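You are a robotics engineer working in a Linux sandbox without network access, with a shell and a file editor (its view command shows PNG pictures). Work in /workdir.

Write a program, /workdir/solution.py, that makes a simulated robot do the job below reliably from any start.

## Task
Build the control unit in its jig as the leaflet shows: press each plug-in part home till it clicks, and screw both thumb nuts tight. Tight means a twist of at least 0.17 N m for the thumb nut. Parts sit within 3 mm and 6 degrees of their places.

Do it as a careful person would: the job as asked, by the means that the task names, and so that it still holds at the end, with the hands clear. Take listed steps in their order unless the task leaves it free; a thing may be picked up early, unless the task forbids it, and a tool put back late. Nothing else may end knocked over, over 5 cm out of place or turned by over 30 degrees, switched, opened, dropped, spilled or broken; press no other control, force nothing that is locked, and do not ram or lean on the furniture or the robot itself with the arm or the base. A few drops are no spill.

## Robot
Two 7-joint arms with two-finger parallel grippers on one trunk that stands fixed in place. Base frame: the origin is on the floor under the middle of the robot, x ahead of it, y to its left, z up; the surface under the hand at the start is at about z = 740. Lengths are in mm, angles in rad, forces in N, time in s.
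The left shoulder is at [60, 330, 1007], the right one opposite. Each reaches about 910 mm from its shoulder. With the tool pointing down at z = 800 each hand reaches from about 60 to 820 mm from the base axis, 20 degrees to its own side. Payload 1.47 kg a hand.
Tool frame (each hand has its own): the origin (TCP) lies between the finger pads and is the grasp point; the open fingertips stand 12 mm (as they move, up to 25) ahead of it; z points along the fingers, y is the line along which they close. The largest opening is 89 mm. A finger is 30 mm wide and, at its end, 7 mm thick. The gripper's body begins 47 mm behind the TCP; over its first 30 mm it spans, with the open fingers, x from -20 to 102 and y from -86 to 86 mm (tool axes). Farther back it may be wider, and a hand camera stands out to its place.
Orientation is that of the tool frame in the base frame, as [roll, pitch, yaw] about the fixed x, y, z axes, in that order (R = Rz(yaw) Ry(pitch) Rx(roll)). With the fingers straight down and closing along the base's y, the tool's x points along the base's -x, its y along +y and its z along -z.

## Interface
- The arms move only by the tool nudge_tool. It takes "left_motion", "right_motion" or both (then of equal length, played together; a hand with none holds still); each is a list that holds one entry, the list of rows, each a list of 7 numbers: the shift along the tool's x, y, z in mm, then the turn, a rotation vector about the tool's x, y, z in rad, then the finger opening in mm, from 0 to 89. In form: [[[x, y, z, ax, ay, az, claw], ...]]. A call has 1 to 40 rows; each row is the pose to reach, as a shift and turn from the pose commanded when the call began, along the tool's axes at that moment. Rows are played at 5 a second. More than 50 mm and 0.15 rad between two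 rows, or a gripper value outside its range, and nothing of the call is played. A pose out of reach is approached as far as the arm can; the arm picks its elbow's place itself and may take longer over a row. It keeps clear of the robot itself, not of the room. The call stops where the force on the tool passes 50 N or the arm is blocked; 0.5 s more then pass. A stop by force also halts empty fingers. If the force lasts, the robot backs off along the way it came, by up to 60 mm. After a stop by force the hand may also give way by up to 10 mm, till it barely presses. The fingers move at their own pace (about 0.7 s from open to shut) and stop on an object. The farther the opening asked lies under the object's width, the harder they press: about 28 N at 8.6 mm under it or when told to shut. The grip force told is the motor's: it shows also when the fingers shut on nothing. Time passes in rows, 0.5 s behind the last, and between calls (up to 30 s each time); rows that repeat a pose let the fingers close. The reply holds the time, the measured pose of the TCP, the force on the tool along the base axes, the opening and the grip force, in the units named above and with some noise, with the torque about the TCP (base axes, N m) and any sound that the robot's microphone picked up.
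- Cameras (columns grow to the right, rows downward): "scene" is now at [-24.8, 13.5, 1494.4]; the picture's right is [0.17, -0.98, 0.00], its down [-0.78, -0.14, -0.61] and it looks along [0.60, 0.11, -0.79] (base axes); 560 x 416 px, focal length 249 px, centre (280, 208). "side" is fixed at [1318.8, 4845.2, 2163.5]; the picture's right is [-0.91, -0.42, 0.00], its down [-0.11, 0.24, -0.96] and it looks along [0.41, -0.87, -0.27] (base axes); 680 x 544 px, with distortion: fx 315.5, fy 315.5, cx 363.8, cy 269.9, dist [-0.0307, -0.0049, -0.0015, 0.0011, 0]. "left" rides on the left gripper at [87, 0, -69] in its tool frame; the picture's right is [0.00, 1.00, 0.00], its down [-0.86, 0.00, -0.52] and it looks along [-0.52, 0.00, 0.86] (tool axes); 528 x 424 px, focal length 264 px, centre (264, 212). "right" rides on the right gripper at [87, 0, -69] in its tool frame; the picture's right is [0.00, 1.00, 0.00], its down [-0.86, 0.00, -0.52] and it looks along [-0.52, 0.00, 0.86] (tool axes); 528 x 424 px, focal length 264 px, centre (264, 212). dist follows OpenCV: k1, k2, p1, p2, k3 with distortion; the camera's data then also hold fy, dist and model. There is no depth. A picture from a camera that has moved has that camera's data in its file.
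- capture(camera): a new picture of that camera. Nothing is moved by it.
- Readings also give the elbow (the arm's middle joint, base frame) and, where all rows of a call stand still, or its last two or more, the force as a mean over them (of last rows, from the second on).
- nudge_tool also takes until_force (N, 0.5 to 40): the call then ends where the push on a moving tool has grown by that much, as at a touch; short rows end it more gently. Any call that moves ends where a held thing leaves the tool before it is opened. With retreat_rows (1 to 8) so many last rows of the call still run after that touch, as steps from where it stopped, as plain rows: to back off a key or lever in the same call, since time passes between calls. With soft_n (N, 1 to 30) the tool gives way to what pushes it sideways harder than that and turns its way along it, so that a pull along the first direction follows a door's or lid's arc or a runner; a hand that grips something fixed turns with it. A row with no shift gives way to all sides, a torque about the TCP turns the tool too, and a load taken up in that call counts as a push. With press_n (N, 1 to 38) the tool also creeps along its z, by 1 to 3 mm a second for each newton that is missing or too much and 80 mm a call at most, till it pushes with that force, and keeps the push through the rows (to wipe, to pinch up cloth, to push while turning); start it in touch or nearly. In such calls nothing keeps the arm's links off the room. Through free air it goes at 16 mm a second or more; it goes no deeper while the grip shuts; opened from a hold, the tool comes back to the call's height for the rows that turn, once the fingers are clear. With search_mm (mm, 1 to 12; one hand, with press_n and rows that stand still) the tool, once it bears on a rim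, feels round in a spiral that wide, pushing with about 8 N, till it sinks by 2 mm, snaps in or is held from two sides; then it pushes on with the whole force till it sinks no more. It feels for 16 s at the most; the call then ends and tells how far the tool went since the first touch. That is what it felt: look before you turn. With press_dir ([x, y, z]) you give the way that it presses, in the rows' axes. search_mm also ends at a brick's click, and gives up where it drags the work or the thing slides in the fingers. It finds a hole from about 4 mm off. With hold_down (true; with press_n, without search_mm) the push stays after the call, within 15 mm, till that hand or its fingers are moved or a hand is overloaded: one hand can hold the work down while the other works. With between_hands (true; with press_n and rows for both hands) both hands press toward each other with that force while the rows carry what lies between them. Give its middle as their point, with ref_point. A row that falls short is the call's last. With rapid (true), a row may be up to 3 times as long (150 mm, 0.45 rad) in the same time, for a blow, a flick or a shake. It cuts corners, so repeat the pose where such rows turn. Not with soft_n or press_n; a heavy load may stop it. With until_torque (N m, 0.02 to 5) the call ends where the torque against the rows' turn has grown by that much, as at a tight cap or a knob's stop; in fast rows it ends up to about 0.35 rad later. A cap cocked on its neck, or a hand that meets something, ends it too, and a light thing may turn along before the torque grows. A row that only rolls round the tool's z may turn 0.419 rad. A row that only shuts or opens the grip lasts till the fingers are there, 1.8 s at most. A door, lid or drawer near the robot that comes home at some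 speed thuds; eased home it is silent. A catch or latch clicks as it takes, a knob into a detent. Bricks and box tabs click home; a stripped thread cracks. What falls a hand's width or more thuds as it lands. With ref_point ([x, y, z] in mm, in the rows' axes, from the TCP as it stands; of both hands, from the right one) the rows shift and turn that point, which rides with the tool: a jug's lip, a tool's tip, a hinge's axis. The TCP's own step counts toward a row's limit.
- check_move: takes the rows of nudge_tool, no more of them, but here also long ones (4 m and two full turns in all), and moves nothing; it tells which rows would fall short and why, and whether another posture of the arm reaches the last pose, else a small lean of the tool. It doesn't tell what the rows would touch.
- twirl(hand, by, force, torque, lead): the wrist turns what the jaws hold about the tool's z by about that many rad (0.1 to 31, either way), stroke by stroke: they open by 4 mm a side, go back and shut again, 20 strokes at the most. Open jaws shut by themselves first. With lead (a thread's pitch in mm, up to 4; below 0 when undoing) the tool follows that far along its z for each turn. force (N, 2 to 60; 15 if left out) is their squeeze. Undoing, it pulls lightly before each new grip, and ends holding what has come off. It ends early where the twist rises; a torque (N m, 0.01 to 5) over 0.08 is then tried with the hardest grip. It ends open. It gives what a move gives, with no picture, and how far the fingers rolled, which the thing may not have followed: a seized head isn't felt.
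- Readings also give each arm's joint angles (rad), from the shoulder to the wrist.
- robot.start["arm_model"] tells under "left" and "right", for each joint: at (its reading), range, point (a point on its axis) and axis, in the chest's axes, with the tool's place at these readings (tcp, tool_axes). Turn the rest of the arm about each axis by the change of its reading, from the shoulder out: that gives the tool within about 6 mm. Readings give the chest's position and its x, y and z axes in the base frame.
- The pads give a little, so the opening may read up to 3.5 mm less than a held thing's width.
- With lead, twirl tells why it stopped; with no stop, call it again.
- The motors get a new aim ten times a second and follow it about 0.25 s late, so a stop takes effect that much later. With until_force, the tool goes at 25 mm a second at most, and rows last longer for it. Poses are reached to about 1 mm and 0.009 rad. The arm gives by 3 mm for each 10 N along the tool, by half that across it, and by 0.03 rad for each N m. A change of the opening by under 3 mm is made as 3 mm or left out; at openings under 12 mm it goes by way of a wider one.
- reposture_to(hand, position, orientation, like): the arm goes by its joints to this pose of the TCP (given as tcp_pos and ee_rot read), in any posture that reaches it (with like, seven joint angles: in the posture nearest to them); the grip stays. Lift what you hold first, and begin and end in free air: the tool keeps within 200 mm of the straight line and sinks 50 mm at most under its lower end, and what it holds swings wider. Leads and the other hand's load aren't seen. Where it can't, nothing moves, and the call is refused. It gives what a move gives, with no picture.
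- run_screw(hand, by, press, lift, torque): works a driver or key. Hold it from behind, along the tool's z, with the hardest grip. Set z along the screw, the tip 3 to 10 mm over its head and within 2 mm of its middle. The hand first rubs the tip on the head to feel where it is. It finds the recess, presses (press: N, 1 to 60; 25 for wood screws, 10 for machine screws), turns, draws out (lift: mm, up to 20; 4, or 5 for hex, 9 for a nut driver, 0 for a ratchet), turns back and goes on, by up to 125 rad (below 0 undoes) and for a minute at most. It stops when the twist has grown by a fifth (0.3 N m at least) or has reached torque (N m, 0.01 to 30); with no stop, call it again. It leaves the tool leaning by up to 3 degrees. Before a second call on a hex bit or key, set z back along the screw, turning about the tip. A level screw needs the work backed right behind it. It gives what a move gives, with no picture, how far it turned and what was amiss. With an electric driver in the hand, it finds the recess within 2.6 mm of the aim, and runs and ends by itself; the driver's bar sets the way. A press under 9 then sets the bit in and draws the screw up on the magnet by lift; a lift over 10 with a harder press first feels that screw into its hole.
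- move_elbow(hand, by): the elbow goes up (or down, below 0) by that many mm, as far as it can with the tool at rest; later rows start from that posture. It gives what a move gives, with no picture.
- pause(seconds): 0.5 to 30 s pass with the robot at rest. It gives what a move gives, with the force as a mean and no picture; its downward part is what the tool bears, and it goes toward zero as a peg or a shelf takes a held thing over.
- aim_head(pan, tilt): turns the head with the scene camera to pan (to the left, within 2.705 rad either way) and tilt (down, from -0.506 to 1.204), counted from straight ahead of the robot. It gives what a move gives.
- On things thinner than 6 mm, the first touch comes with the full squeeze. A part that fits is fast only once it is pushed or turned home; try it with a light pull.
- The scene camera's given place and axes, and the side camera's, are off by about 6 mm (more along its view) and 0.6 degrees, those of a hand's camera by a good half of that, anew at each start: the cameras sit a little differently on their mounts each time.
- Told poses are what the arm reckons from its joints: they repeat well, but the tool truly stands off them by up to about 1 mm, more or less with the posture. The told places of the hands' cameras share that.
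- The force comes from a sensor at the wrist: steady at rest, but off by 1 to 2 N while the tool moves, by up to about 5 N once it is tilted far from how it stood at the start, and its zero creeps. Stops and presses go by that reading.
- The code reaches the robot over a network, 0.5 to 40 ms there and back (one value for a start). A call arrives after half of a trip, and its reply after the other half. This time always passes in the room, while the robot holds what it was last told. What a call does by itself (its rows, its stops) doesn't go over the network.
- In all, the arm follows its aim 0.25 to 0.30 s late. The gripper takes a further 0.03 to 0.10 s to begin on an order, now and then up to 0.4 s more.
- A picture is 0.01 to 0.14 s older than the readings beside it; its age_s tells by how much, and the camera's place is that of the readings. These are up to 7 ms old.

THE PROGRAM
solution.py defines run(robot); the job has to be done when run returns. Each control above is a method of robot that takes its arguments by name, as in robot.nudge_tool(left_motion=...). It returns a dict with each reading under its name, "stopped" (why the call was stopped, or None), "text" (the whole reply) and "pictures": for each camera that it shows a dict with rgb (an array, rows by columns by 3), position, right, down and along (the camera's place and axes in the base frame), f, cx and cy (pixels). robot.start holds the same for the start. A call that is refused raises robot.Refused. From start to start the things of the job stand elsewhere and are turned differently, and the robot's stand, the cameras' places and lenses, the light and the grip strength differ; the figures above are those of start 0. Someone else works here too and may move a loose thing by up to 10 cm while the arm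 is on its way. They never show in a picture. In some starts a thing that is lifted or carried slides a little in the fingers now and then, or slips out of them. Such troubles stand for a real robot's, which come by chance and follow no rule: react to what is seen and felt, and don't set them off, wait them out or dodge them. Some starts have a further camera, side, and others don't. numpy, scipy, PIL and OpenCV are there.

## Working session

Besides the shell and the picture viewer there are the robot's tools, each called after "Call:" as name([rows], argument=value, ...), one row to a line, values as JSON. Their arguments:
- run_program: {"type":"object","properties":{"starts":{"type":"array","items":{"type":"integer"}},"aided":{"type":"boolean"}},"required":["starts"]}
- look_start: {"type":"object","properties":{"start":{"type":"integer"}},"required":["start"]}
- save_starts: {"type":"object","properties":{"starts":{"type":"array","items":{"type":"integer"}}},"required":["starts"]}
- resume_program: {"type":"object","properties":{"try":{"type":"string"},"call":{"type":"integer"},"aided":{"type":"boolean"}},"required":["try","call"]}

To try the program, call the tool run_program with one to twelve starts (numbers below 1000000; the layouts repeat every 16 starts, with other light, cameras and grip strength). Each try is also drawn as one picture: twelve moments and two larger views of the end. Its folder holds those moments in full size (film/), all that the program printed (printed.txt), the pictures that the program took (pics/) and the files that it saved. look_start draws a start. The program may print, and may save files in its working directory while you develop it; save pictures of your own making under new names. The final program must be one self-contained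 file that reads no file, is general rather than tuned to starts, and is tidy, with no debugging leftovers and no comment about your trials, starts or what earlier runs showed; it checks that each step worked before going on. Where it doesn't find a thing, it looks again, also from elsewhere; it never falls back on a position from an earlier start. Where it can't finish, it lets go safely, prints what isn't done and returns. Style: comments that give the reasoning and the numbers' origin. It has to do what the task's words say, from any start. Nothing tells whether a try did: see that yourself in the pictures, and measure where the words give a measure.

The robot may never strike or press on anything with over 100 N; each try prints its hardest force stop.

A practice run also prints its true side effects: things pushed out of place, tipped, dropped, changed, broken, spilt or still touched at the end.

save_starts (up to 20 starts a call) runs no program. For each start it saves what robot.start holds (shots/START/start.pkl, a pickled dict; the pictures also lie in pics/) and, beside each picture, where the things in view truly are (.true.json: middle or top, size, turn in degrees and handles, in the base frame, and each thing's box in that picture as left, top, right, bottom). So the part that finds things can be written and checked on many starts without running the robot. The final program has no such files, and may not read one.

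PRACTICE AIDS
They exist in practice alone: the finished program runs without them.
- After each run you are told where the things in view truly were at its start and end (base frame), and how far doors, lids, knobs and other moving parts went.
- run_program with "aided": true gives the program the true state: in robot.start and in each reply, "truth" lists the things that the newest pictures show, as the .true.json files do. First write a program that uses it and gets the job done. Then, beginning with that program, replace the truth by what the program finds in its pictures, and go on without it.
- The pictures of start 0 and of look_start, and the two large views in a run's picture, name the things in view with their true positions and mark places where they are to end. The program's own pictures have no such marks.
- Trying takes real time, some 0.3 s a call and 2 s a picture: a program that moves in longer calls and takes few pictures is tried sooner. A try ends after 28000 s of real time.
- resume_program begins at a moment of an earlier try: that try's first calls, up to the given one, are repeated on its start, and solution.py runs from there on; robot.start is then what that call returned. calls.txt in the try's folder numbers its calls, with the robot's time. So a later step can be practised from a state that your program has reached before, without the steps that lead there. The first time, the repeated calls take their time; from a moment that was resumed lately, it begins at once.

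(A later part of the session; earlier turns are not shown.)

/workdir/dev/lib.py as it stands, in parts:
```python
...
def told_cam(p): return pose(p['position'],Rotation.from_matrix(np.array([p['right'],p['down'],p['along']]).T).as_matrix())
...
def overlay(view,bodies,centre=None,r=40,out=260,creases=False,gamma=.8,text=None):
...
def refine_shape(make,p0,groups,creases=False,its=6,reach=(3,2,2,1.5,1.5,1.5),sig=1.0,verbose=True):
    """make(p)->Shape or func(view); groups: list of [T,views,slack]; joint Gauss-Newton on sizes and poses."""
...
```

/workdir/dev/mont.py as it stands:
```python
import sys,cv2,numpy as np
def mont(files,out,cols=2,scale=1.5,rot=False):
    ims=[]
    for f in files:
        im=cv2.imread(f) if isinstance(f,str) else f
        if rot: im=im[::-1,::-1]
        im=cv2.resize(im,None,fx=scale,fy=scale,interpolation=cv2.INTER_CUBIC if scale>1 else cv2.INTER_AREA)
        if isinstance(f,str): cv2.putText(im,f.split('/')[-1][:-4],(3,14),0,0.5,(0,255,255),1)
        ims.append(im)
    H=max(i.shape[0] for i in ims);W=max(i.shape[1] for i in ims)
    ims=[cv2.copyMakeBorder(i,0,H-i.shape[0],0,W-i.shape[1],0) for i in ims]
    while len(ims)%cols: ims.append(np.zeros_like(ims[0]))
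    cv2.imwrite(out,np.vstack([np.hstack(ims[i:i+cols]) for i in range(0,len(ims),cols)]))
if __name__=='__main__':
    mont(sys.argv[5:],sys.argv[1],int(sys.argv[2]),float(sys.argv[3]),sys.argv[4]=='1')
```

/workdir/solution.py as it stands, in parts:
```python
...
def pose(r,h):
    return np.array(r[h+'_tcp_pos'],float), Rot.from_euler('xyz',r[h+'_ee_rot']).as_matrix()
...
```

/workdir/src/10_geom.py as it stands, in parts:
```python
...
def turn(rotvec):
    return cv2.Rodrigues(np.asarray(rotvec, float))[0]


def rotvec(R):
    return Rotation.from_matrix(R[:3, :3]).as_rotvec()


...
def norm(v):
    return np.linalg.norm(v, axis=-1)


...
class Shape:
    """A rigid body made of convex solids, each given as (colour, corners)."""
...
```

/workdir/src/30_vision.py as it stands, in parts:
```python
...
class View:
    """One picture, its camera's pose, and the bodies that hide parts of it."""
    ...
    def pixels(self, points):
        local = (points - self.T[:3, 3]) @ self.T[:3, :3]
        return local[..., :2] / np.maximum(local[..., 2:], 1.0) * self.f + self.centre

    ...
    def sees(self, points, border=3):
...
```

```bash
cd /workdir
cat > dev/fing.py <<'E'
from lib import *
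def plate(y0,y1,w,lo,hi,r):
    xz=[(s*(w/2-r*(1-np.cos(a))),hi-r*(1-np.sin(a))) for s in (-1,1) for a in (0,np.pi/4,np.pi/2)]+[(s*w/2,lo) for s in (-1,1)]
    return np.array([(x,y,z) for x,z in xz for y in (y0,y1)])
def make(p,gap):
    tip=np.sqrt(55**2-(gap/2-9)**2)-29.2; S=[]
    for s in (-1,1):
        g=gap/2*(1+p['k']/50)+p['g']
        S+=[('black',plate(s*g,s*(g+p['t0']),p['w0'],tip-42,tip+p['e0'],p['r0'])),('black',plate(s*(g+p['t0']),s*(g+p['t1']),p['w1'],tip-44,tip,p['r1'])),
            ('black',plate(s*(g+p['t1']),s*(g+p['t2']),p['w2'],tip-44,tip+p['e2'],p['r2']))]
    return S
def links(gap):
    tip=np.sqrt(55**2-(gap/2-9)**2)-29.2
    return Shape([('x',box(0,0,33,200,-47,tip-37))])
mount=pose([87,0,-69],Rotation.from_euler('xyz',[-.5435,0,np.pi/2]).as_matrix())
def mk(e,g,T):
    v=View(e['pic'],T,[(links(g),np.eye(4))]); v.key=g; return v
groups=[]
D5=pickle.load(open('runs/005_start0/data.pkl','rb'));D6=pickle.load(open('runs/006_start0/data.pkl','rb'))
for h in ('left','right'):
    groups.append([np.eye(4),[mk(e,e['read'][h+'_finger_gap'],mount) for e in D6['pics'][25:] if e['cam']==h],[9]*3+[.01]*3])
for s in (16,17,18):
    D=pickle.load(open(f'runs/004_start{s}/data.pkl','rb')); d,Pc,Rc=pickle.load(open(f'runs/004_start{s}/ba.pkl','rb'))
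    for k,h in enumerate(('left','right')):
        E=[e for e in D['pics'] if e['cam']==h]; true=mount@pose(d[k,:3],turn(d[k,3:6]))
        groups.append([np.eye(4),[mk(e,60.1,true) for e in E[1:5]]+[mk({'pic':D['start']['pictures'][h]},88.9,true)],[9]*3+[.002]*3])
p=dict(g=0.2,k=0,t0=2,t1=6.8,t2=14,w0=30,w1=32,w2=14,e0=-1,e2=-8.6,r0=3,r1=3,r2=6)
for G in groups: G[0]=Fit([Shape(make(p,v.key)) for v in G[1]],G[0],G[1],G[2],(14,10,6,4,2)).T
p=refine_shape(make,p,groups,sig=.5)
for T,V,_ in groups:
    S=[Shape(make(p,v.key)) for v in V]; o=''
    for sl in (1e-4,.01,.1):
        F=Fit(S,pose(at(T,[0,0,15])-[0,0,15]),V,[9]*3+[sl]*3,(2,1.5,1.5),1.5); o+=f"{at(F.T,[0,0,20])-[0,0,20]} {rotvec(F.T)*1e3 if sl>1e-3 else ''} {F.support:.2f} | "
    print(o)
E
python3 dev/fing.py
```

```text
g=-0.05 k=-0.14 t0=1.88 t1=6.86 t2=13.89 w0=29.28 w1=31.42 w2=14.94 e0=-0.95 e2=-8.12? r0=2.93 r1=3.20? r2=4.56? | support [0.67 0.69 0.64 0.7  0.7  0.68 0.51 0.68]
[-2.62  0.3  -0.16]  0.64 | [-2.75  0.28 -0.09] [ 6.79 -7.19  6.27] 0.67 | [-2.79  0.28 -0.07] [ 7.12 -9.07  6.6 ] 0.67 | 
[-2.56 -0.34 -1.37]  0.68 | [-2.61 -0.33 -1.37] [-0.17 -3.71  1.86] 0.69 | [-2.63 -0.33 -1.36] [-0.14 -5.09  1.99] 0.69 | 
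[ 0.95  0.02 -0.99]  0.64 | [ 0.83  0.03 -0.99] [ 1.65 -7.84  2.17] 0.64 | [ 0.8   0.04 -0.99] [ 1.96 -9.61  2.43] 0.65 | 
[ 0.41 -0.21 -2.29]  0.68 | [ 0.34 -0.17 -2.23] [-2.49 -5.12  2.03] 0.70 | [ 0.32 -0.17 -2.23] [-2.5  -6.08  2.  ] 0.70 | 
[ 0.9   0.09 -0.05]  0.69 | [ 0.72  0.08 -0.05] [  0.67 -10.35  -0.23] 0.70 | [ 0.69  0.08 -0.05] [  0.64 -11.61  -0.34] 0.70 | 
[ 0.43 -0.08 -1.2 ]  0.67 | [ 0.37 -0.07 -1.2 ] [-1.17 -3.43  0.16] 0.68 | [ 0.35 -0.07 -1.2 ] [-1.25 -4.13  0.06] 0.68 | 
[ 0.32  0.15 -0.85]  0.50 | [ 0.28  0.15 -0.84] [ 2.99 -2.32  2.94] 0.50 | [ 0.27  0.15 -0.84] [ 3.49 -2.91  3.41] 0.51 | 
[ 0.3  -0.1  -2.26]  0.67 | [ 0.21 -0.08 -2.25] [-1.69 -5.09  1.51] 0.68 | [ 0.2  -0.08 -2.25] [-1.7  -6.03  1.43] 0.67 | 
```

```bash
cd /workdir; cat > src/20_models.py <<'E'

# ---------------------------------------------------------------------------
# The gripper, in its tool frame.
# ---------------------------------------------------------------------------
CAMERA = pose([87, 0, -69], Rotation.from_euler("xyz", [-0.5435, 0, np.pi / 2]).as_matrix())


def tip(gap):
    """How far the fingertips stand ahead of the TCP; they swing on 55 mm links."""
    return np.sqrt(55 ** 2 - (gap / 2 - 9) ** 2) - 29.8


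def finger_plate(y0, y1, width, back, front, corner):
    rim = [(side * (width / 2 - corner * (1 - np.cos(a))), front - corner * (1 - np.sin(a)))
           for side in (-1, 1) for a in (0, np.pi / 4, np.pi / 2)]
    rim += [(-width / 2, back), (width / 2, back)]
    return np.array([(x, y, z) for x, z in rim for y in (y0, y1)])


@functools.lru_cache(64)
def fingers(gap):
    """Pad, plate and rib of both fingers, as measured in close pictures."""
    end, y = tip(gap), gap / 2 - 0.1
    layers = ((0, 1.9, 29.3, 1.0, 3), (1.9, 6.9, 31.4, 0, 3), (6.9, 13.9, 15, 8.1, 4.6))
    return Shape([("black", finger_plate(side * (y + inner), side * (y + outer), width,
                                         end - 44, end - short, corner))
                  for side in (-1, 1) for inner, outer, width, short, corner in layers])


@functools.lru_cache(64)
def knuckles(gap):
    """A block around all that lies between the fingers and the gripper's body."""
    return Shape([(None, np.vstack([box(0, 0, 33, gap + 60, -47, tip(gap) - 37),
                                    box(0, 0, 36, 172, -80, -37)]))])

E
cat >> dev/lib.py <<'E'
def load_old(run,ba=False):
    """Views of an early data set, with finger-calibrated cameras."""
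    D=pickle.load(open(f'/workdir/runs/{run}/data.pkl','rb')); V=[]; gaps={}
    pics=[e for e in D['pics'] if e['cam']!='scene']
    for h in ('left','right'):
        for e,g in zip([e for e in pics if e['cam']==h and e['tag']=='finger'],(88.9,60.1,29.9,12.1)): e['g']=g
    for e in pics: e.setdefault('g',e['read'].get(e['cam']+'_finger_gap',60.1))
    for k,h in enumerate(('left','right')):
        E=[e for e in pics if e['cam']==h]; M=CAMERA
        if ba: d=pickle.load(open(f'/workdir/runs/{run}/ba.pkl','rb'))[0]; M=CAMERA@pose(d[k,:3],turn(d[k,3:6]))
        C=E[:6] if 'small' not in E[0]['tag'] else E[-6:]
        F=Fit([fingers(e['g']) for e in C],np.eye(4),[View(e['pic'],M,[(knuckles(e['g']),np.eye(4))]) for e in C],[9,9,9]+([1e-5]*3 if ba else [.005,1e-5,.005]),(14,10,6,4,2,1.5))
        M=inv(F.T)@M
        for e in E:
            tool=told_cam(e['pic'])@inv(CAMERA); v=View(e['pic'],tool@M,[(fingers(e['g']),tool),(knuckles(e['g']),tool)]); v.tag=e['tag']; v.hand=h; v.tool=tool; v.e=e; V.append(v)
    return D,V
def ortho_dev(v,F,z,ext,s=3):
    xs=np.arange(ext[0],ext[1],1/s); ys=np.arange(ext[3],ext[2],-1/s); G=np.stack(np.meshgrid(xs,ys),-1)
    u=v.pixels(at(F,np.dstack([G,np.full(G.shape[:2],z)]))).astype(np.float32)
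    im=cv2.remap(np.ascontiguousarray(v.raw[...,::-1]),u,None,cv2.INTER_CUBIC); im=(255*(im/255.)**.75).astype(np.uint8)
    for x in range(int(np.ceil(ext[0]/20))*20,int(ext[1]),20):
        cv2.putText(im,str(x),(int((x-ext[0])*s)-10,10),0,.33,(0,255,255),1)
        for y in range(int(np.ceil(ext[2]/20))*20,int(ext[3]),20):
            cv2.drawMarker(im,(int((x-ext[0])*s),int((ext[3]-y)*s)),(255,0,255),0,5)
            cv2.putText(im,str(y),(0,int((ext[3]-y)*s)+4),0,.33,(0,255,255),1)
    return im
E
cat > dev/t1.py <<'E'
from lib import *
D,V=load_old('005_start0')
S={}
for r in ('004_start16','004_start17','004_start18','005_start0'):
    for t in pickle.load(open(f'runs/{r}/data.pkl','rb'))['things']:
        if t['name'] in('unit case','blue capacitor','thumb nut') or 'jig' in t['name'] or 'leaf' in t['name'] or 'tray' in t['name']: S[t['name']]=t
print(S)
B=pose([527,569,740],turn(Z*np.radians(-99))); J=pose([537,296,740],turn(Z*np.radians(-90))); C=pose([746,616,740],turn(Z*np.radians(-73)))
g=lambda t:[v for v in V if v.tag==t]
mont([ortho_dev(g('board')[0],B,12,(-110,110,-80,80),3.4),ortho_dev(g('cover')[3],C,44,(-120,120,-90,90),3.1),ortho_dev(g('jig')[0],J,8,(-135,135,-105,105),2.8),ortho_dev(g('jig')[3],J,8,(-135,135,-105,105),2.8)],'v/a.png',2,1.)
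E
python3 dev/t1.py
```

```text
{'blue capacitor': {'name': 'blue capacitor', 'centre': [711.0, 36.0, 749.0], 'size': [18.0, 18.0, 32.0], 'yaw': -2.0, 'tilt': 90, 'foot_top_z': [740.0, 758.0]}, 'thumb nut': {'name': 'thumb nut', 'centre': [427.0, 181.0, 747.0], 'size': [25.0, 25.0, 14.0], 'yaw': 66.0, 'tilt': 0, 'foot_top_z': [740.0, 754.0]}, 'unit case': {'name': 'unit case', 'centre': [554.0, 300.0, 781.0], 'size': [210.0, 165.0, 67.0], 'yaw': -90.0, 'tilt': 0, 'foot_top_z': [748.0, 815.0]}}
```

```bash
cd /workdir; sed -i 's/J=pose(\[537,296,740\]/J=pose([557,300,740]/' dev/t1.py; python3 dev/t1.py >/dev/null
```

```text
(no output)
```

View /workdir/v/a.png

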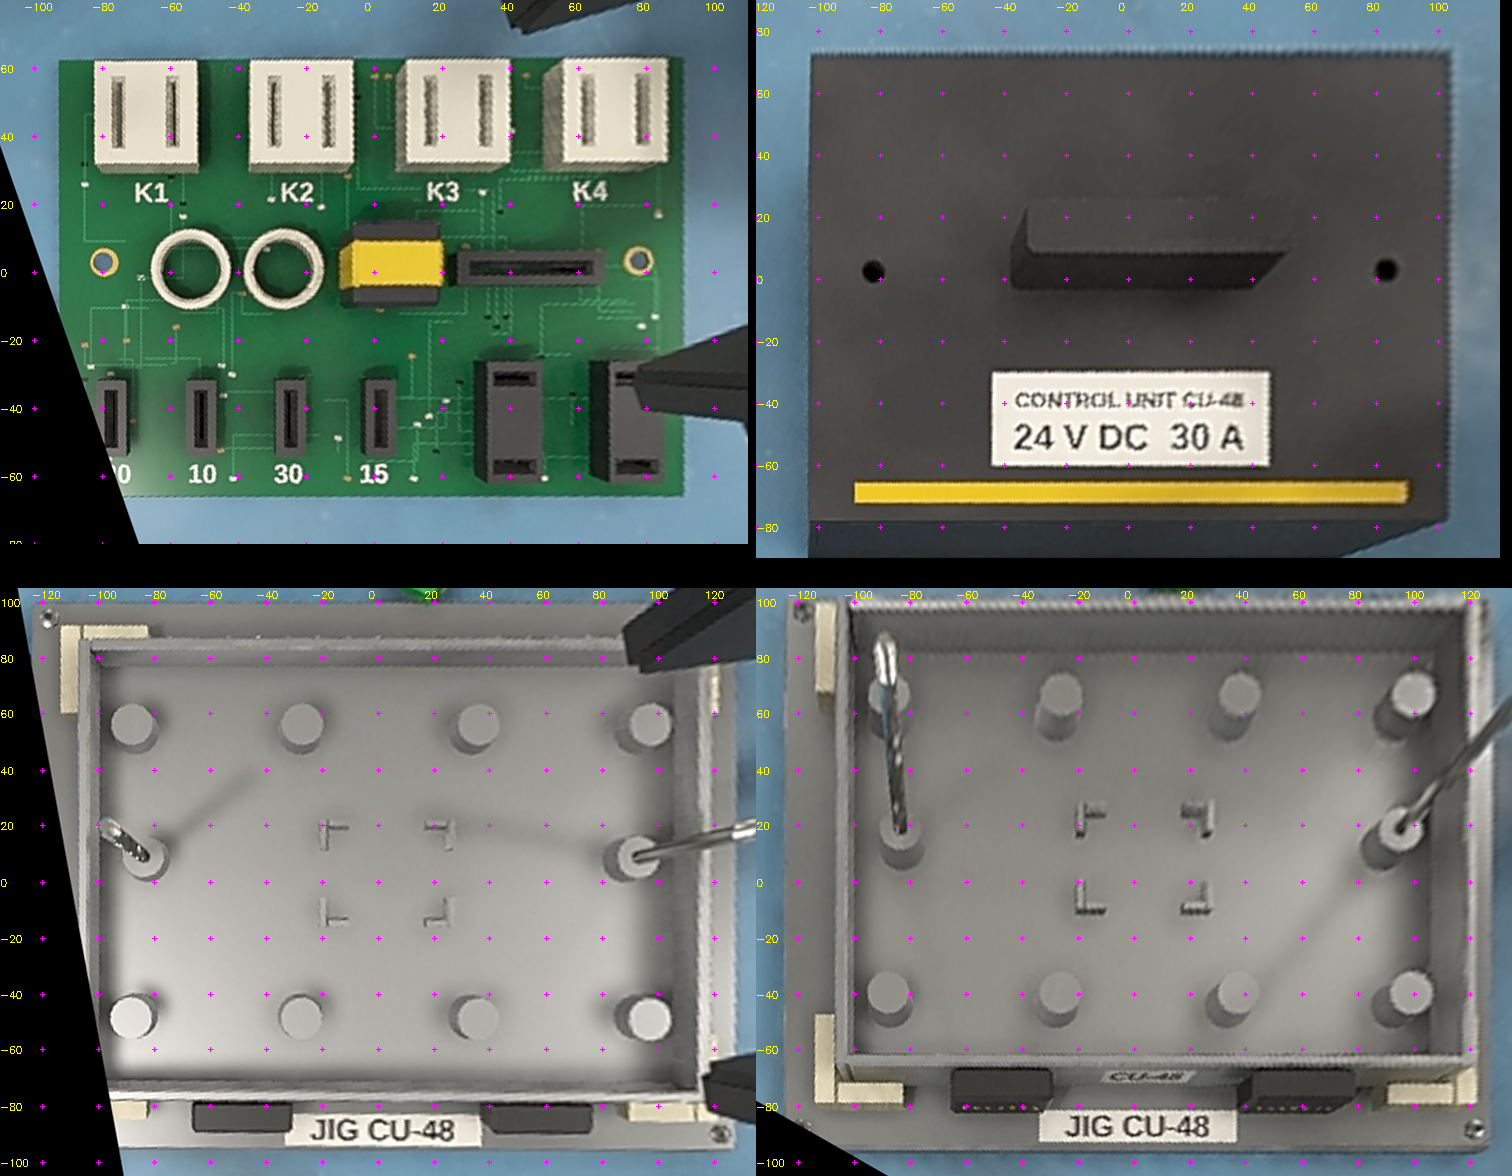

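```bash
cd /workdir; cat > dev/big.py <<'E'
from lib import *
def board(p):
    t=p['t']; S=[('green',box(0,0,p['W'],p['D'],0,t))]
    S+=[('white',box(p['rx']+k*p['rp'],p['ry'],p['rw'],p['rd'],t,p['rz'])) for k in (-1.5,-.5,.5,1.5)]
    S+=[('slot',box(p['rx']+k*p['rp']+s*p['sx'],p['ry'],p['sw'],p['sd'],p['rz']-1,p['rz']+.05)) for k in (-1.5,-.5,.5,1.5) for s in (-1,1)]
    S+=[('white',rod(x,p['cy'],p['cd'],t,p['cz'])) for x in (p['c1'],p['c2'])]+[('hole',rod(x,p['cy'],p['ci'],p['cz']-1,p['cz']+.05)) for x in (p['c1'],p['c2'])]
    S+=[('dark',box(p['tx'],p['ty'],p['tw'],p['td'],t,p['tz'])),('yellow',box(p['tx'],p['ty'],p['yw'],p['yd'],t+1,p['yz']))]
    S+=[('dark',box(p['mx'],p['my'],p['mw'],p['md'],t,p['mz']))]
    S+=[('dark',box(p['fx']+k*p['fp'],p['fy'],p['fw'],p['fd'],t,p['fz'])) for k in range(4)]
    S+=[('dark',box(x,p['ly'],p['lw'],p['ld'],t,p['lz'])) for x in (p['l1'],p['l2'])]
    S+=[('gold',rod(s*p['hx'],p['hy'],p['ho'],t-.5,t+.05)) for s in (-1,1)]
    return S
pb=dict(t=2,W=196,D=138,rx=0,rp=44,ry=47,rw=30,rd=30,rz=14,sx=8,sw=3.5,sd=21,c1=-54,c2=-27,cy=1.5,cd=23,ci=19,cz=12,tx=5,ty=2,tw=22,td=22,tz=22,yw=24,yd=13,yz=24,mx=45,my=1.5,mw=42,md=10,mz=12,fx=-76,fp=26,fy=-42,fw=8.5,fd=22,fz=12,l1=40,l2=76,ly=-43,lw=16,ld=34,lz=14,hx=84,hy=4,ho=9)
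def cover(p):
    z=p['z']
    return [('black',box(0,0,p['W'],p['D'],0,z)),('black',box(0,p['gy'],p['gw'],p['gd'],z,p['gz'])),('white',box(0,p['ly'],p['lw'],p['ld'],z-.5,z+.1)),('yellow',box(0,p['sy'],p['sw'],p['sd'],z-.5,z+p['sz']))]+[('hole',rod(s*p['hx'],p['hy'],p['ho'],z-.5,z+.05)) for s in (-1,1)]
pc=dict(z=42,W=210,D=154,gy=4,gw=80,gd=14,gz=58,ly=-45,lw=90,ld=30,sy=-69,sw=180,sd=6,sz=.5,hx=84,hy=4,ho=7)
def jig(p):
    S=[('metal',box(0,0,p['W'],p['D'],0,p['z'])),('metal',box(0,0,208,152,8,p['fz']))]
    for s in (-1,1):
        S+=[('metal',box(s*(p['cw']-p['wt'])/2,0,p['wt'],p['cd'],8,p['cz'])),('metal',box(0,s*(p['cd']-p['wt'])/2,p['cw'],p['wt'],8,p['cz']))]
        S+=[('post',rod(s*x,y,p['pd'],p['fz'],p['pz'])) for x,y in ((p['p1'],p['py']),(p['p1'],-p['py']),(p['p2'],p['py']),(p['p2'],-p['py']),(p['hx'],p['hy']))]
        S+=[('steel',rod(s*p['sx'],p['sy'],p['sd'],p['pz'],p['sz'],1,8))]
        S+=[('black',box(s*p['kx'],-77-p['kd']/2,p['kw'],p['kd'],p['k0'],p['k1'],1))]
        for u in (-1,1):
            S+=[('cream',box(s*p['ax'],u*p['ay'],p['at'],p['al'],8,p['az'])),('cream',box(s*p['bx'],u*p['by'],p['al'],p['at'],8,p['az']))]
            S+=[('nest',box(p['nx']+s*p['nw'],p['ny']+u*(p['nd']-4),2,10,p['fz'],p['nz'])),('nest',box(p['nx']+s*(p['nw']-4),p['ny']+u*p['nd'],10,2,p['fz'],p['nz']))]
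    return S+[('white',box(0,p['ly'],p['lw'],p['ld'],p['z']-.5,p['z']+.1))]
pj=dict(W=250,D=194,z=8,fz=12,cw=210,cd=154,wt=4,cz=28,pd=14,pz=20,p1=88,p2=30,py=50,hx=84,hy=4,sx=84,sy=4,sd=5,sz=75,kx=50,kd=11,kw=34,k0=11,k1=23,ax=109,ay=69,at=6,al=30,az=18,bx=97,by=81,nx=0,ny=0,nw=22,nd=17,nz=15,ly=-91,lw=70,ld=11)
if __name__=='__main__':
  sets=[load_old(f'004_start{s}',True) for s in (16,17,18)]; ims=[]
  for name,make,p in (('power board',board,pb),('unit cover',cover,pc),('unit case',jig,pj)):
    groups=[]
    for (D,V),jc in zip(sets,([554,300],[605,250],None)):
        t=[t for t in D['things'] if t['name']==name]
        if name=='unit case':
            if jc is None: continue
            t=[dict(centre=[jc[0]+5.5,jc[1]],yaw=-90)]
        T=pose([*t[0]['centre'][:2],740],turn(Z*np.radians(t[0]['yaw']))); S=Shape(make(p))
        W=sorted([v for v in V if v.sees(at(T,[[0,0,10]]),40)[0]],key=lambda v:norm(v.T[:3,3]-T[:3,3]))[:8]
        groups.append([Fit(S,T,W,[3]*3+[.02]*3,creases=True).T,W,[3,3,.3]+[.001,.001,.02]])
    p=refine_shape(make,p,groups,True,sig=1.5); print([G[0][:3,3] for G in groups])
    T,W,_=groups[0]; ims+=[overlay(v,[(Shape(make(p)),T)],at(T,[0,0,20]),150,620,True) for v in W[:1]]
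  mont(ims,'v/a.png',3,1.)
E
time python3 dev/big.py
```

```text
t=2.40 W=194.64 D=136.80 rx=-0.40 rp=44.93 ry=47.91 rw=29.55 rd=30.40 rz=13.30 sx=8.10 sw=2.10 sd=20.61 c1=-55.40 c2=-27.65 cy=1.99 cd=23.78 ci=17.89 cz=10.33 tx=2.36 ty=2.02 tw=22.66? td=22.18 tz=21.27? yw=24.35 yd=12.13 yz=24.72 mx=45.63 my=2.01 mw=43.50 md=9.95 mz=10.20 fx=-77.92 fp=26.58 fy=-42.34 fw=7.03 fd=22.39 fz=10.52 l1=39.76 l2=75.57 ly=-42.61 lw=15.76 ld=33.21 lz=11.87 hx=83.18 hy=5.00 ho=9.00 | support [0.4  0.38 0.32]
[array([527.04, 569.31, 739.89]), array([571.13, 632.18, 741.09]), array([456.95, 602.95, 739.65])]
z=41.13 W=209.34 D=152.58 gy=4.71 gw=79.46? gd=15.72 gz=56.58 ly=-44.07 lw=90.48 ld=30.33 sy=-68.03 sw=180.31? sd=6.67 sz=-0.44 hx=83.97 hy=4.71 ho=6.66? | support [0.51 0.48 0.42]
[array([746.64, 615.52, 740.13]), array([810.78, 588.12, 741.1 ]), array([759.73, 533.46, 739.4 ])]
W=252.03 D=195.15 z=6.61 fz=9.94 cw=208.13 cd=154.03 wt=3.14 cz=24.35 pd=13.95 pz=19.09 p1=87.96 p2=29.94 py=49.96 hx=83.86 hy=5.02 sx=83.44 sy=5.44 sd=4.51 sz=74.28? kx=49.66 kd=11.10 kw=33.41 k0=10.35? k1=24.25 ax=109.27 ay=70.50 at=6.66 al=30.09 az=14.75 bx=97.57 by=82.30 nx=0.13 ny=0.15 nw=21.82 nd=16.75 nz=12.30 ly=-90.92 lw=68.18 ld=11.16 | support [0.38 0.39]
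[array([560.46, 299.96, 741.35]), array([610.54, 250.06, 741.15])]
real	0m15.682s
user	0m26.945s
sys	0m1.640s
```

```bash
cd /workdir; cat > dev/t1.py <<'E'
from lib import *
import ba
D,V=load_old('004_start16',True)
v=[v for v in V if v.tag=='survey'][7]; a=ortho_dev(v,pose([550,-20,740],turn(-Z*np.pi/2)),6,(-165,165,-135,135),2.5)
from scipy.optimize import least_squares
# leaflet corners clicked in run 002 pictures (rotated, scaled montage coordinates)
obs=[('003',3,(0,0),[None,(1385,212),(1328,938),(379,904)]),('006',1.8,(0,0),[None,None,None,(217,738)]),('015',1.8,(950,0),[None,None,None,None]),('008',1.8,(0,763),[None,None,None,(174,1372)]),('017',1.8,(950,763),[None,None,(1853,1418),None])]
def res(q):
    T=pose(q[:3],turn(Z*q[3])@turn(X*q[4])); C=at(T,[[-q[5]/2,q[6],0],[q[5]/2,q[6],0],[q[5]/2,0,0],[-q[5]/2,0,0]]); r=[]
    for n,s,o,pts in obs:
        p=json.load(open(f'runs/002_start0/pics/{n}_left.json')); p['rgb']=np.zeros((424,528,3)); v=View(p,told_cam(p)@inv(CAMERA)@pose([2.9,-.3,0])@CAMERA)
        for c,u in zip(C,pts):
            if u: r+=list(v.pixels(c)-(np.array([527.5,423.5])-(np.array(u)-o)/s))
    return np.array(r)
o=least_squares(res,[790,200,742,-1.57,1.1,320,240]); print(o.x,np.degrees(o.x[3:5]),o.fun)
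cv2.imwrite('v/a.png',a)
E
python3 dev/t1.py
```

```text
[774.36 180.99 744.23  -1.61   1.06 422.11 302.18] [-92.35  60.49] [ 0.   -0.    1.16 -0.08  1.3  -0.22  0.49  0.17 -1.05 -0.21 -0.56  0.19]
```

View /workdir/v/a.png

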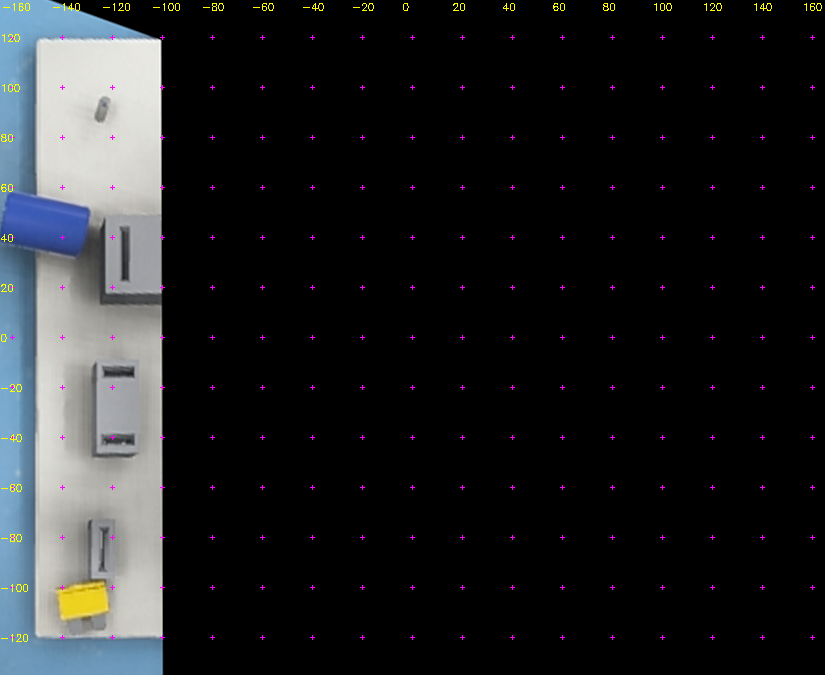

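```bash
cd /workdir; cat > dev/small.py <<'E'
from lib import *
def tray(p):
    z=p['z']; S=[('beige',box(0,0,p['W'],p['D'],0,z))]
    S+=[('holder',box(p['rx']+k*p['rp'],p['ry'],p['rw'],p['rd'],z,p['rz'])) for k in range(4)]
    S+=[('holder',box(p['lx']+k*p['lp'],p['ly'],p['lw'],p['ld'],z,p['lz'])) for k in range(2)]
    S+=[('holder',box(p['fx']+k*p['fp'],p['fy'],p['fw'],p['fd'],z,p['fz'])) for k in range(4)]
    S+=[('holder',box(p['mx'],p['fy'],p['mw'],p['md'],z,p['mz']))]
    S+=[('holder',rod(p['px']+k*40,p['py'],4,z,p['pz'],0,8)) for k in range(2)]
    return S
pt=dict(z=6,W=300,D=240,rx=-110,rp=60,ry=30,rw=30,rd=30,rz=18,lx=-120,lp=50,ly=-30,lw=16,ld=34,lz=17,fx=-125,fp=40,fy=-85,fw=8,fd=22,fz=14,mx=60,mw=44,md=10,mz=14,px=-125,py=90,pz=20)
sets=[load_old(f'004_start{s}',True) for s in (16,17,18)]+[load_old('005_start0')]
groups=[]
for D,V in sets[:1]:
  for h in ('left','right'):
    T=pose([550,-20,740],turn(-Z*np.pi/2)); W=sorted([v for v in V if v.hand==h and v.sees(at(T,[[-50,0,10]]),40)[0]],key=lambda v:norm(v.T[:3,3]-T[:3,3]))[:10]
    groups.append([Fit(Shape(tray(pt)),T,W,[3]*3+[.02]*3,creases=True).T,W,[3,3,.3]+[.001,.001,.02]])
pt=refine_shape(tray,pt,groups,True,sig=2,reach=(6,4,3,2,1.5,1.5)); print([G[0][:3,3] for G in groups])
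def fuse(c):
    return lambda p:[(c,box(0,0,p['ct'],p['cw'],-p['ch'],0,.4)),(c,box(0,0,p['bt'],p['bw'],-p['bh'],-1,.4))]+[('blade',box(0,s*p['y'],.8,p['w'],-p['H'],-p['bh'],.39)) for s in (-1,1)]
def relay(c):
    return lambda p:[(c,box(0,0,p['W'],p['W'],-p['bh'],0,p['b']))]+[('yellow',box(s*p['x'],0,p['t'],p['w'],-p['H'],-p['bh'],.3)) for s in (-1,1)]
def link(p): return [('white',box(0,0,p['wt'],p['ww'],-p['wh'],0,p['b'])),('orange',box(0,0,p['ct'],p['cw'],-p['c1'],-p['c0'],.5))]+[('orange',box(0,s*p['y'],p['lw'],p['lt'],-p['H'],-p['c1'],.3)) for s in (-1,1)]
def module(p): return [('purple',box(0,0,p['W'],p['T'],-p['bh'],0,p['b'])),('yellow',box(0,0,p['w'],1.6,-p['H'],-p['bh'],.5)),('white',box(0,0,p['lw'],p['T']+.1,-p['l1'],-p['l0']))]
def cap(p): return [('blue',rod(0,0,p['D'],-p['H'],0,p['b'])),('silver',rod(0,0,p['d'],-1,.1))]
def nut(p): return [('yellow',rod(0,0,p['D'],-p['H'],0)),('hole',rod(0,0,p['d'],-1,.05))]
def spacer(p): return [('white',rod(0,0,p['D'],-p['H'],0)),('hole',rod(0,0,p['d'],-p['H']-.05,.05))]
pf=dict(ct=5.2,cw=19,ch=2,bt=5,bw=18.5,bh=12.3,y=4.65,w=5.2,H=19); pr=dict(W=28,bh=25,b=1.5,x=8,t=1.2,w=19,H=35)
ims=[]
for names,make,p in ((['red fuse'],fuse('red'),pf),(['blue fuse'],fuse('blue'),pf),(['orange relay'],relay('orange'),pr),(['black relay'],relay('black'),pr),(['bus link'],link,dict(wt=12,ww=20,wh=13,b=1.2,ct=8,cw=31,c0=2,c1=12,y=13,lw=7,lt=1.6,H=22)),(['logic module'],module,dict(W=40,T=9,bh=27,b=1.5,w=34,H=34,lw=26,l0=6.5,l1=20.5)),(['blue capacitor'],cap,dict(D=18,H=32,b=1,d=14)),(['thumb nut'],nut,dict(D=24.5,H=14,d=5)),(['white spacer'],spacer,dict(D=14,H=42,d=7))):
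    groups=[]; S=Shape(make(p))
    for D,V in sets:
        for t in D['things']:
            if t['name'] not in names: continue
            c=np.array(t['centre']); W=sorted([v for v in V if v.sees(c[None],30)[0] and norm(v.T[:3,3]-c)<270],key=lambda v:norm(v.T[:3,3]-c)); W=[v for v in W if v.hand==W[0].hand][:5]
            if len(W)<2: continue
            H=[turn(Z*np.radians(t['yaw']+a))@turn(ax*np.radians(t['tilt'])) for ax in (X,-X,Y,-Y) for a in (0,90,180,270)] if t['tilt']>20 else [turn(Z*np.radians(t['yaw']))]
            F=max((Fit(S,pose(c-R@S.middle,R),W[:3],[2]*3+[.1]*3,(3,2)) for R in H),key=lambda F:F.support)
            if F.support>.25: groups.append([F.T,W,[2]*3+[.05]*3])
    print(names[0],end=': '); p=refine_shape(make,p,groups,sig=.7)
    for T,W,_ in groups[-2:]: ims.append(overlay(W[0],[(Shape(make(p)),T)],at(T,S.middle),S.radius*330/norm(W[0].T[:3,3]-T[:3,3]),200))
mont(ims,'v/a.png',6,1.)
E
time python3 dev/small.py
```

```text
z=0.77 W=300.41? D=239.32 rx=-110.39? rp=59.96 ry=28.44 rw=29.38 rd=29.87 rz=12.08 lx=-120.41? lp=49.82 ly=-30.83 lw=15.01 ld=33.23 lz=11.14 fx=-125.74? fp=40.17 fy=-85.14 fw=6.87 fd=21.88 fz=7.88 mx=59.83? mw=43.83? md=7.60 mz=7.29 px=-125.25? py=88.40 pz=14.17? | support [0.42 0.38]
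[array([549.87, -20.42, 745.28]), array([548.21, -20.06, 743.03])]
red fuse: ct=4.58? cw=18.73? ch=2.07? bt=5.17? bw=18.67 bh=12.53 y=4.67 w=5.18 H=19.49 | support [0.45 0.45 0.39 0.45]
blue fuse: ct=4.93? cw=18.63? ch=2.10? bt=4.30? bw=18.63 bh=12.38 y=4.63 w=5.41 H=18.91 | support [0.43 0.36 0.37 0.36]
orange relay: W=27.70 bh=25.03 b=1.75 x=8.30? t=1.33? w=18.45 H=34.34 | support [0.37 0.37 0.48]
black relay: W=27.76 bh=24.86 b=1.67 x=8.05 t=1.34? w=18.31 H=34.76 | support [0.53 0.45 0.41 0.44 0.42 0.35 0.45]
bus link: wt=12.40? ww=20.91 wh=12.90 b=1.48 ct=8.67? cw=30.43 c0=2.24 c1=12.14 y=13.13 lw=6.47? lt=1.06 H=21.84 | support [0.45 0.38 0.48 0.51 0.33 0.36 0.51]
logic module: W=40.00? T=9.00? bh=27.00? b=1.50? w=34.00? H=34.00? lw=26.00? l0=6.50? l1=20.50? | support []
blue capacitor: D=17.20 H=32.05 b=1.09 d=14.36? | support [0.36 0.35 0.42 0.49]
thumb nut: D=24.33 H=12.40? d=4.98 | support [0.28 0.43 0.38 0.38]
white spacer: D=13.96 H=41.57 d=5.21 | support [0.55 0.49 0.46 0.57 0.43 0.42 0.62 0.58]
real	0m13.532s
user	0m14.597s
sys	0m1.172s
```

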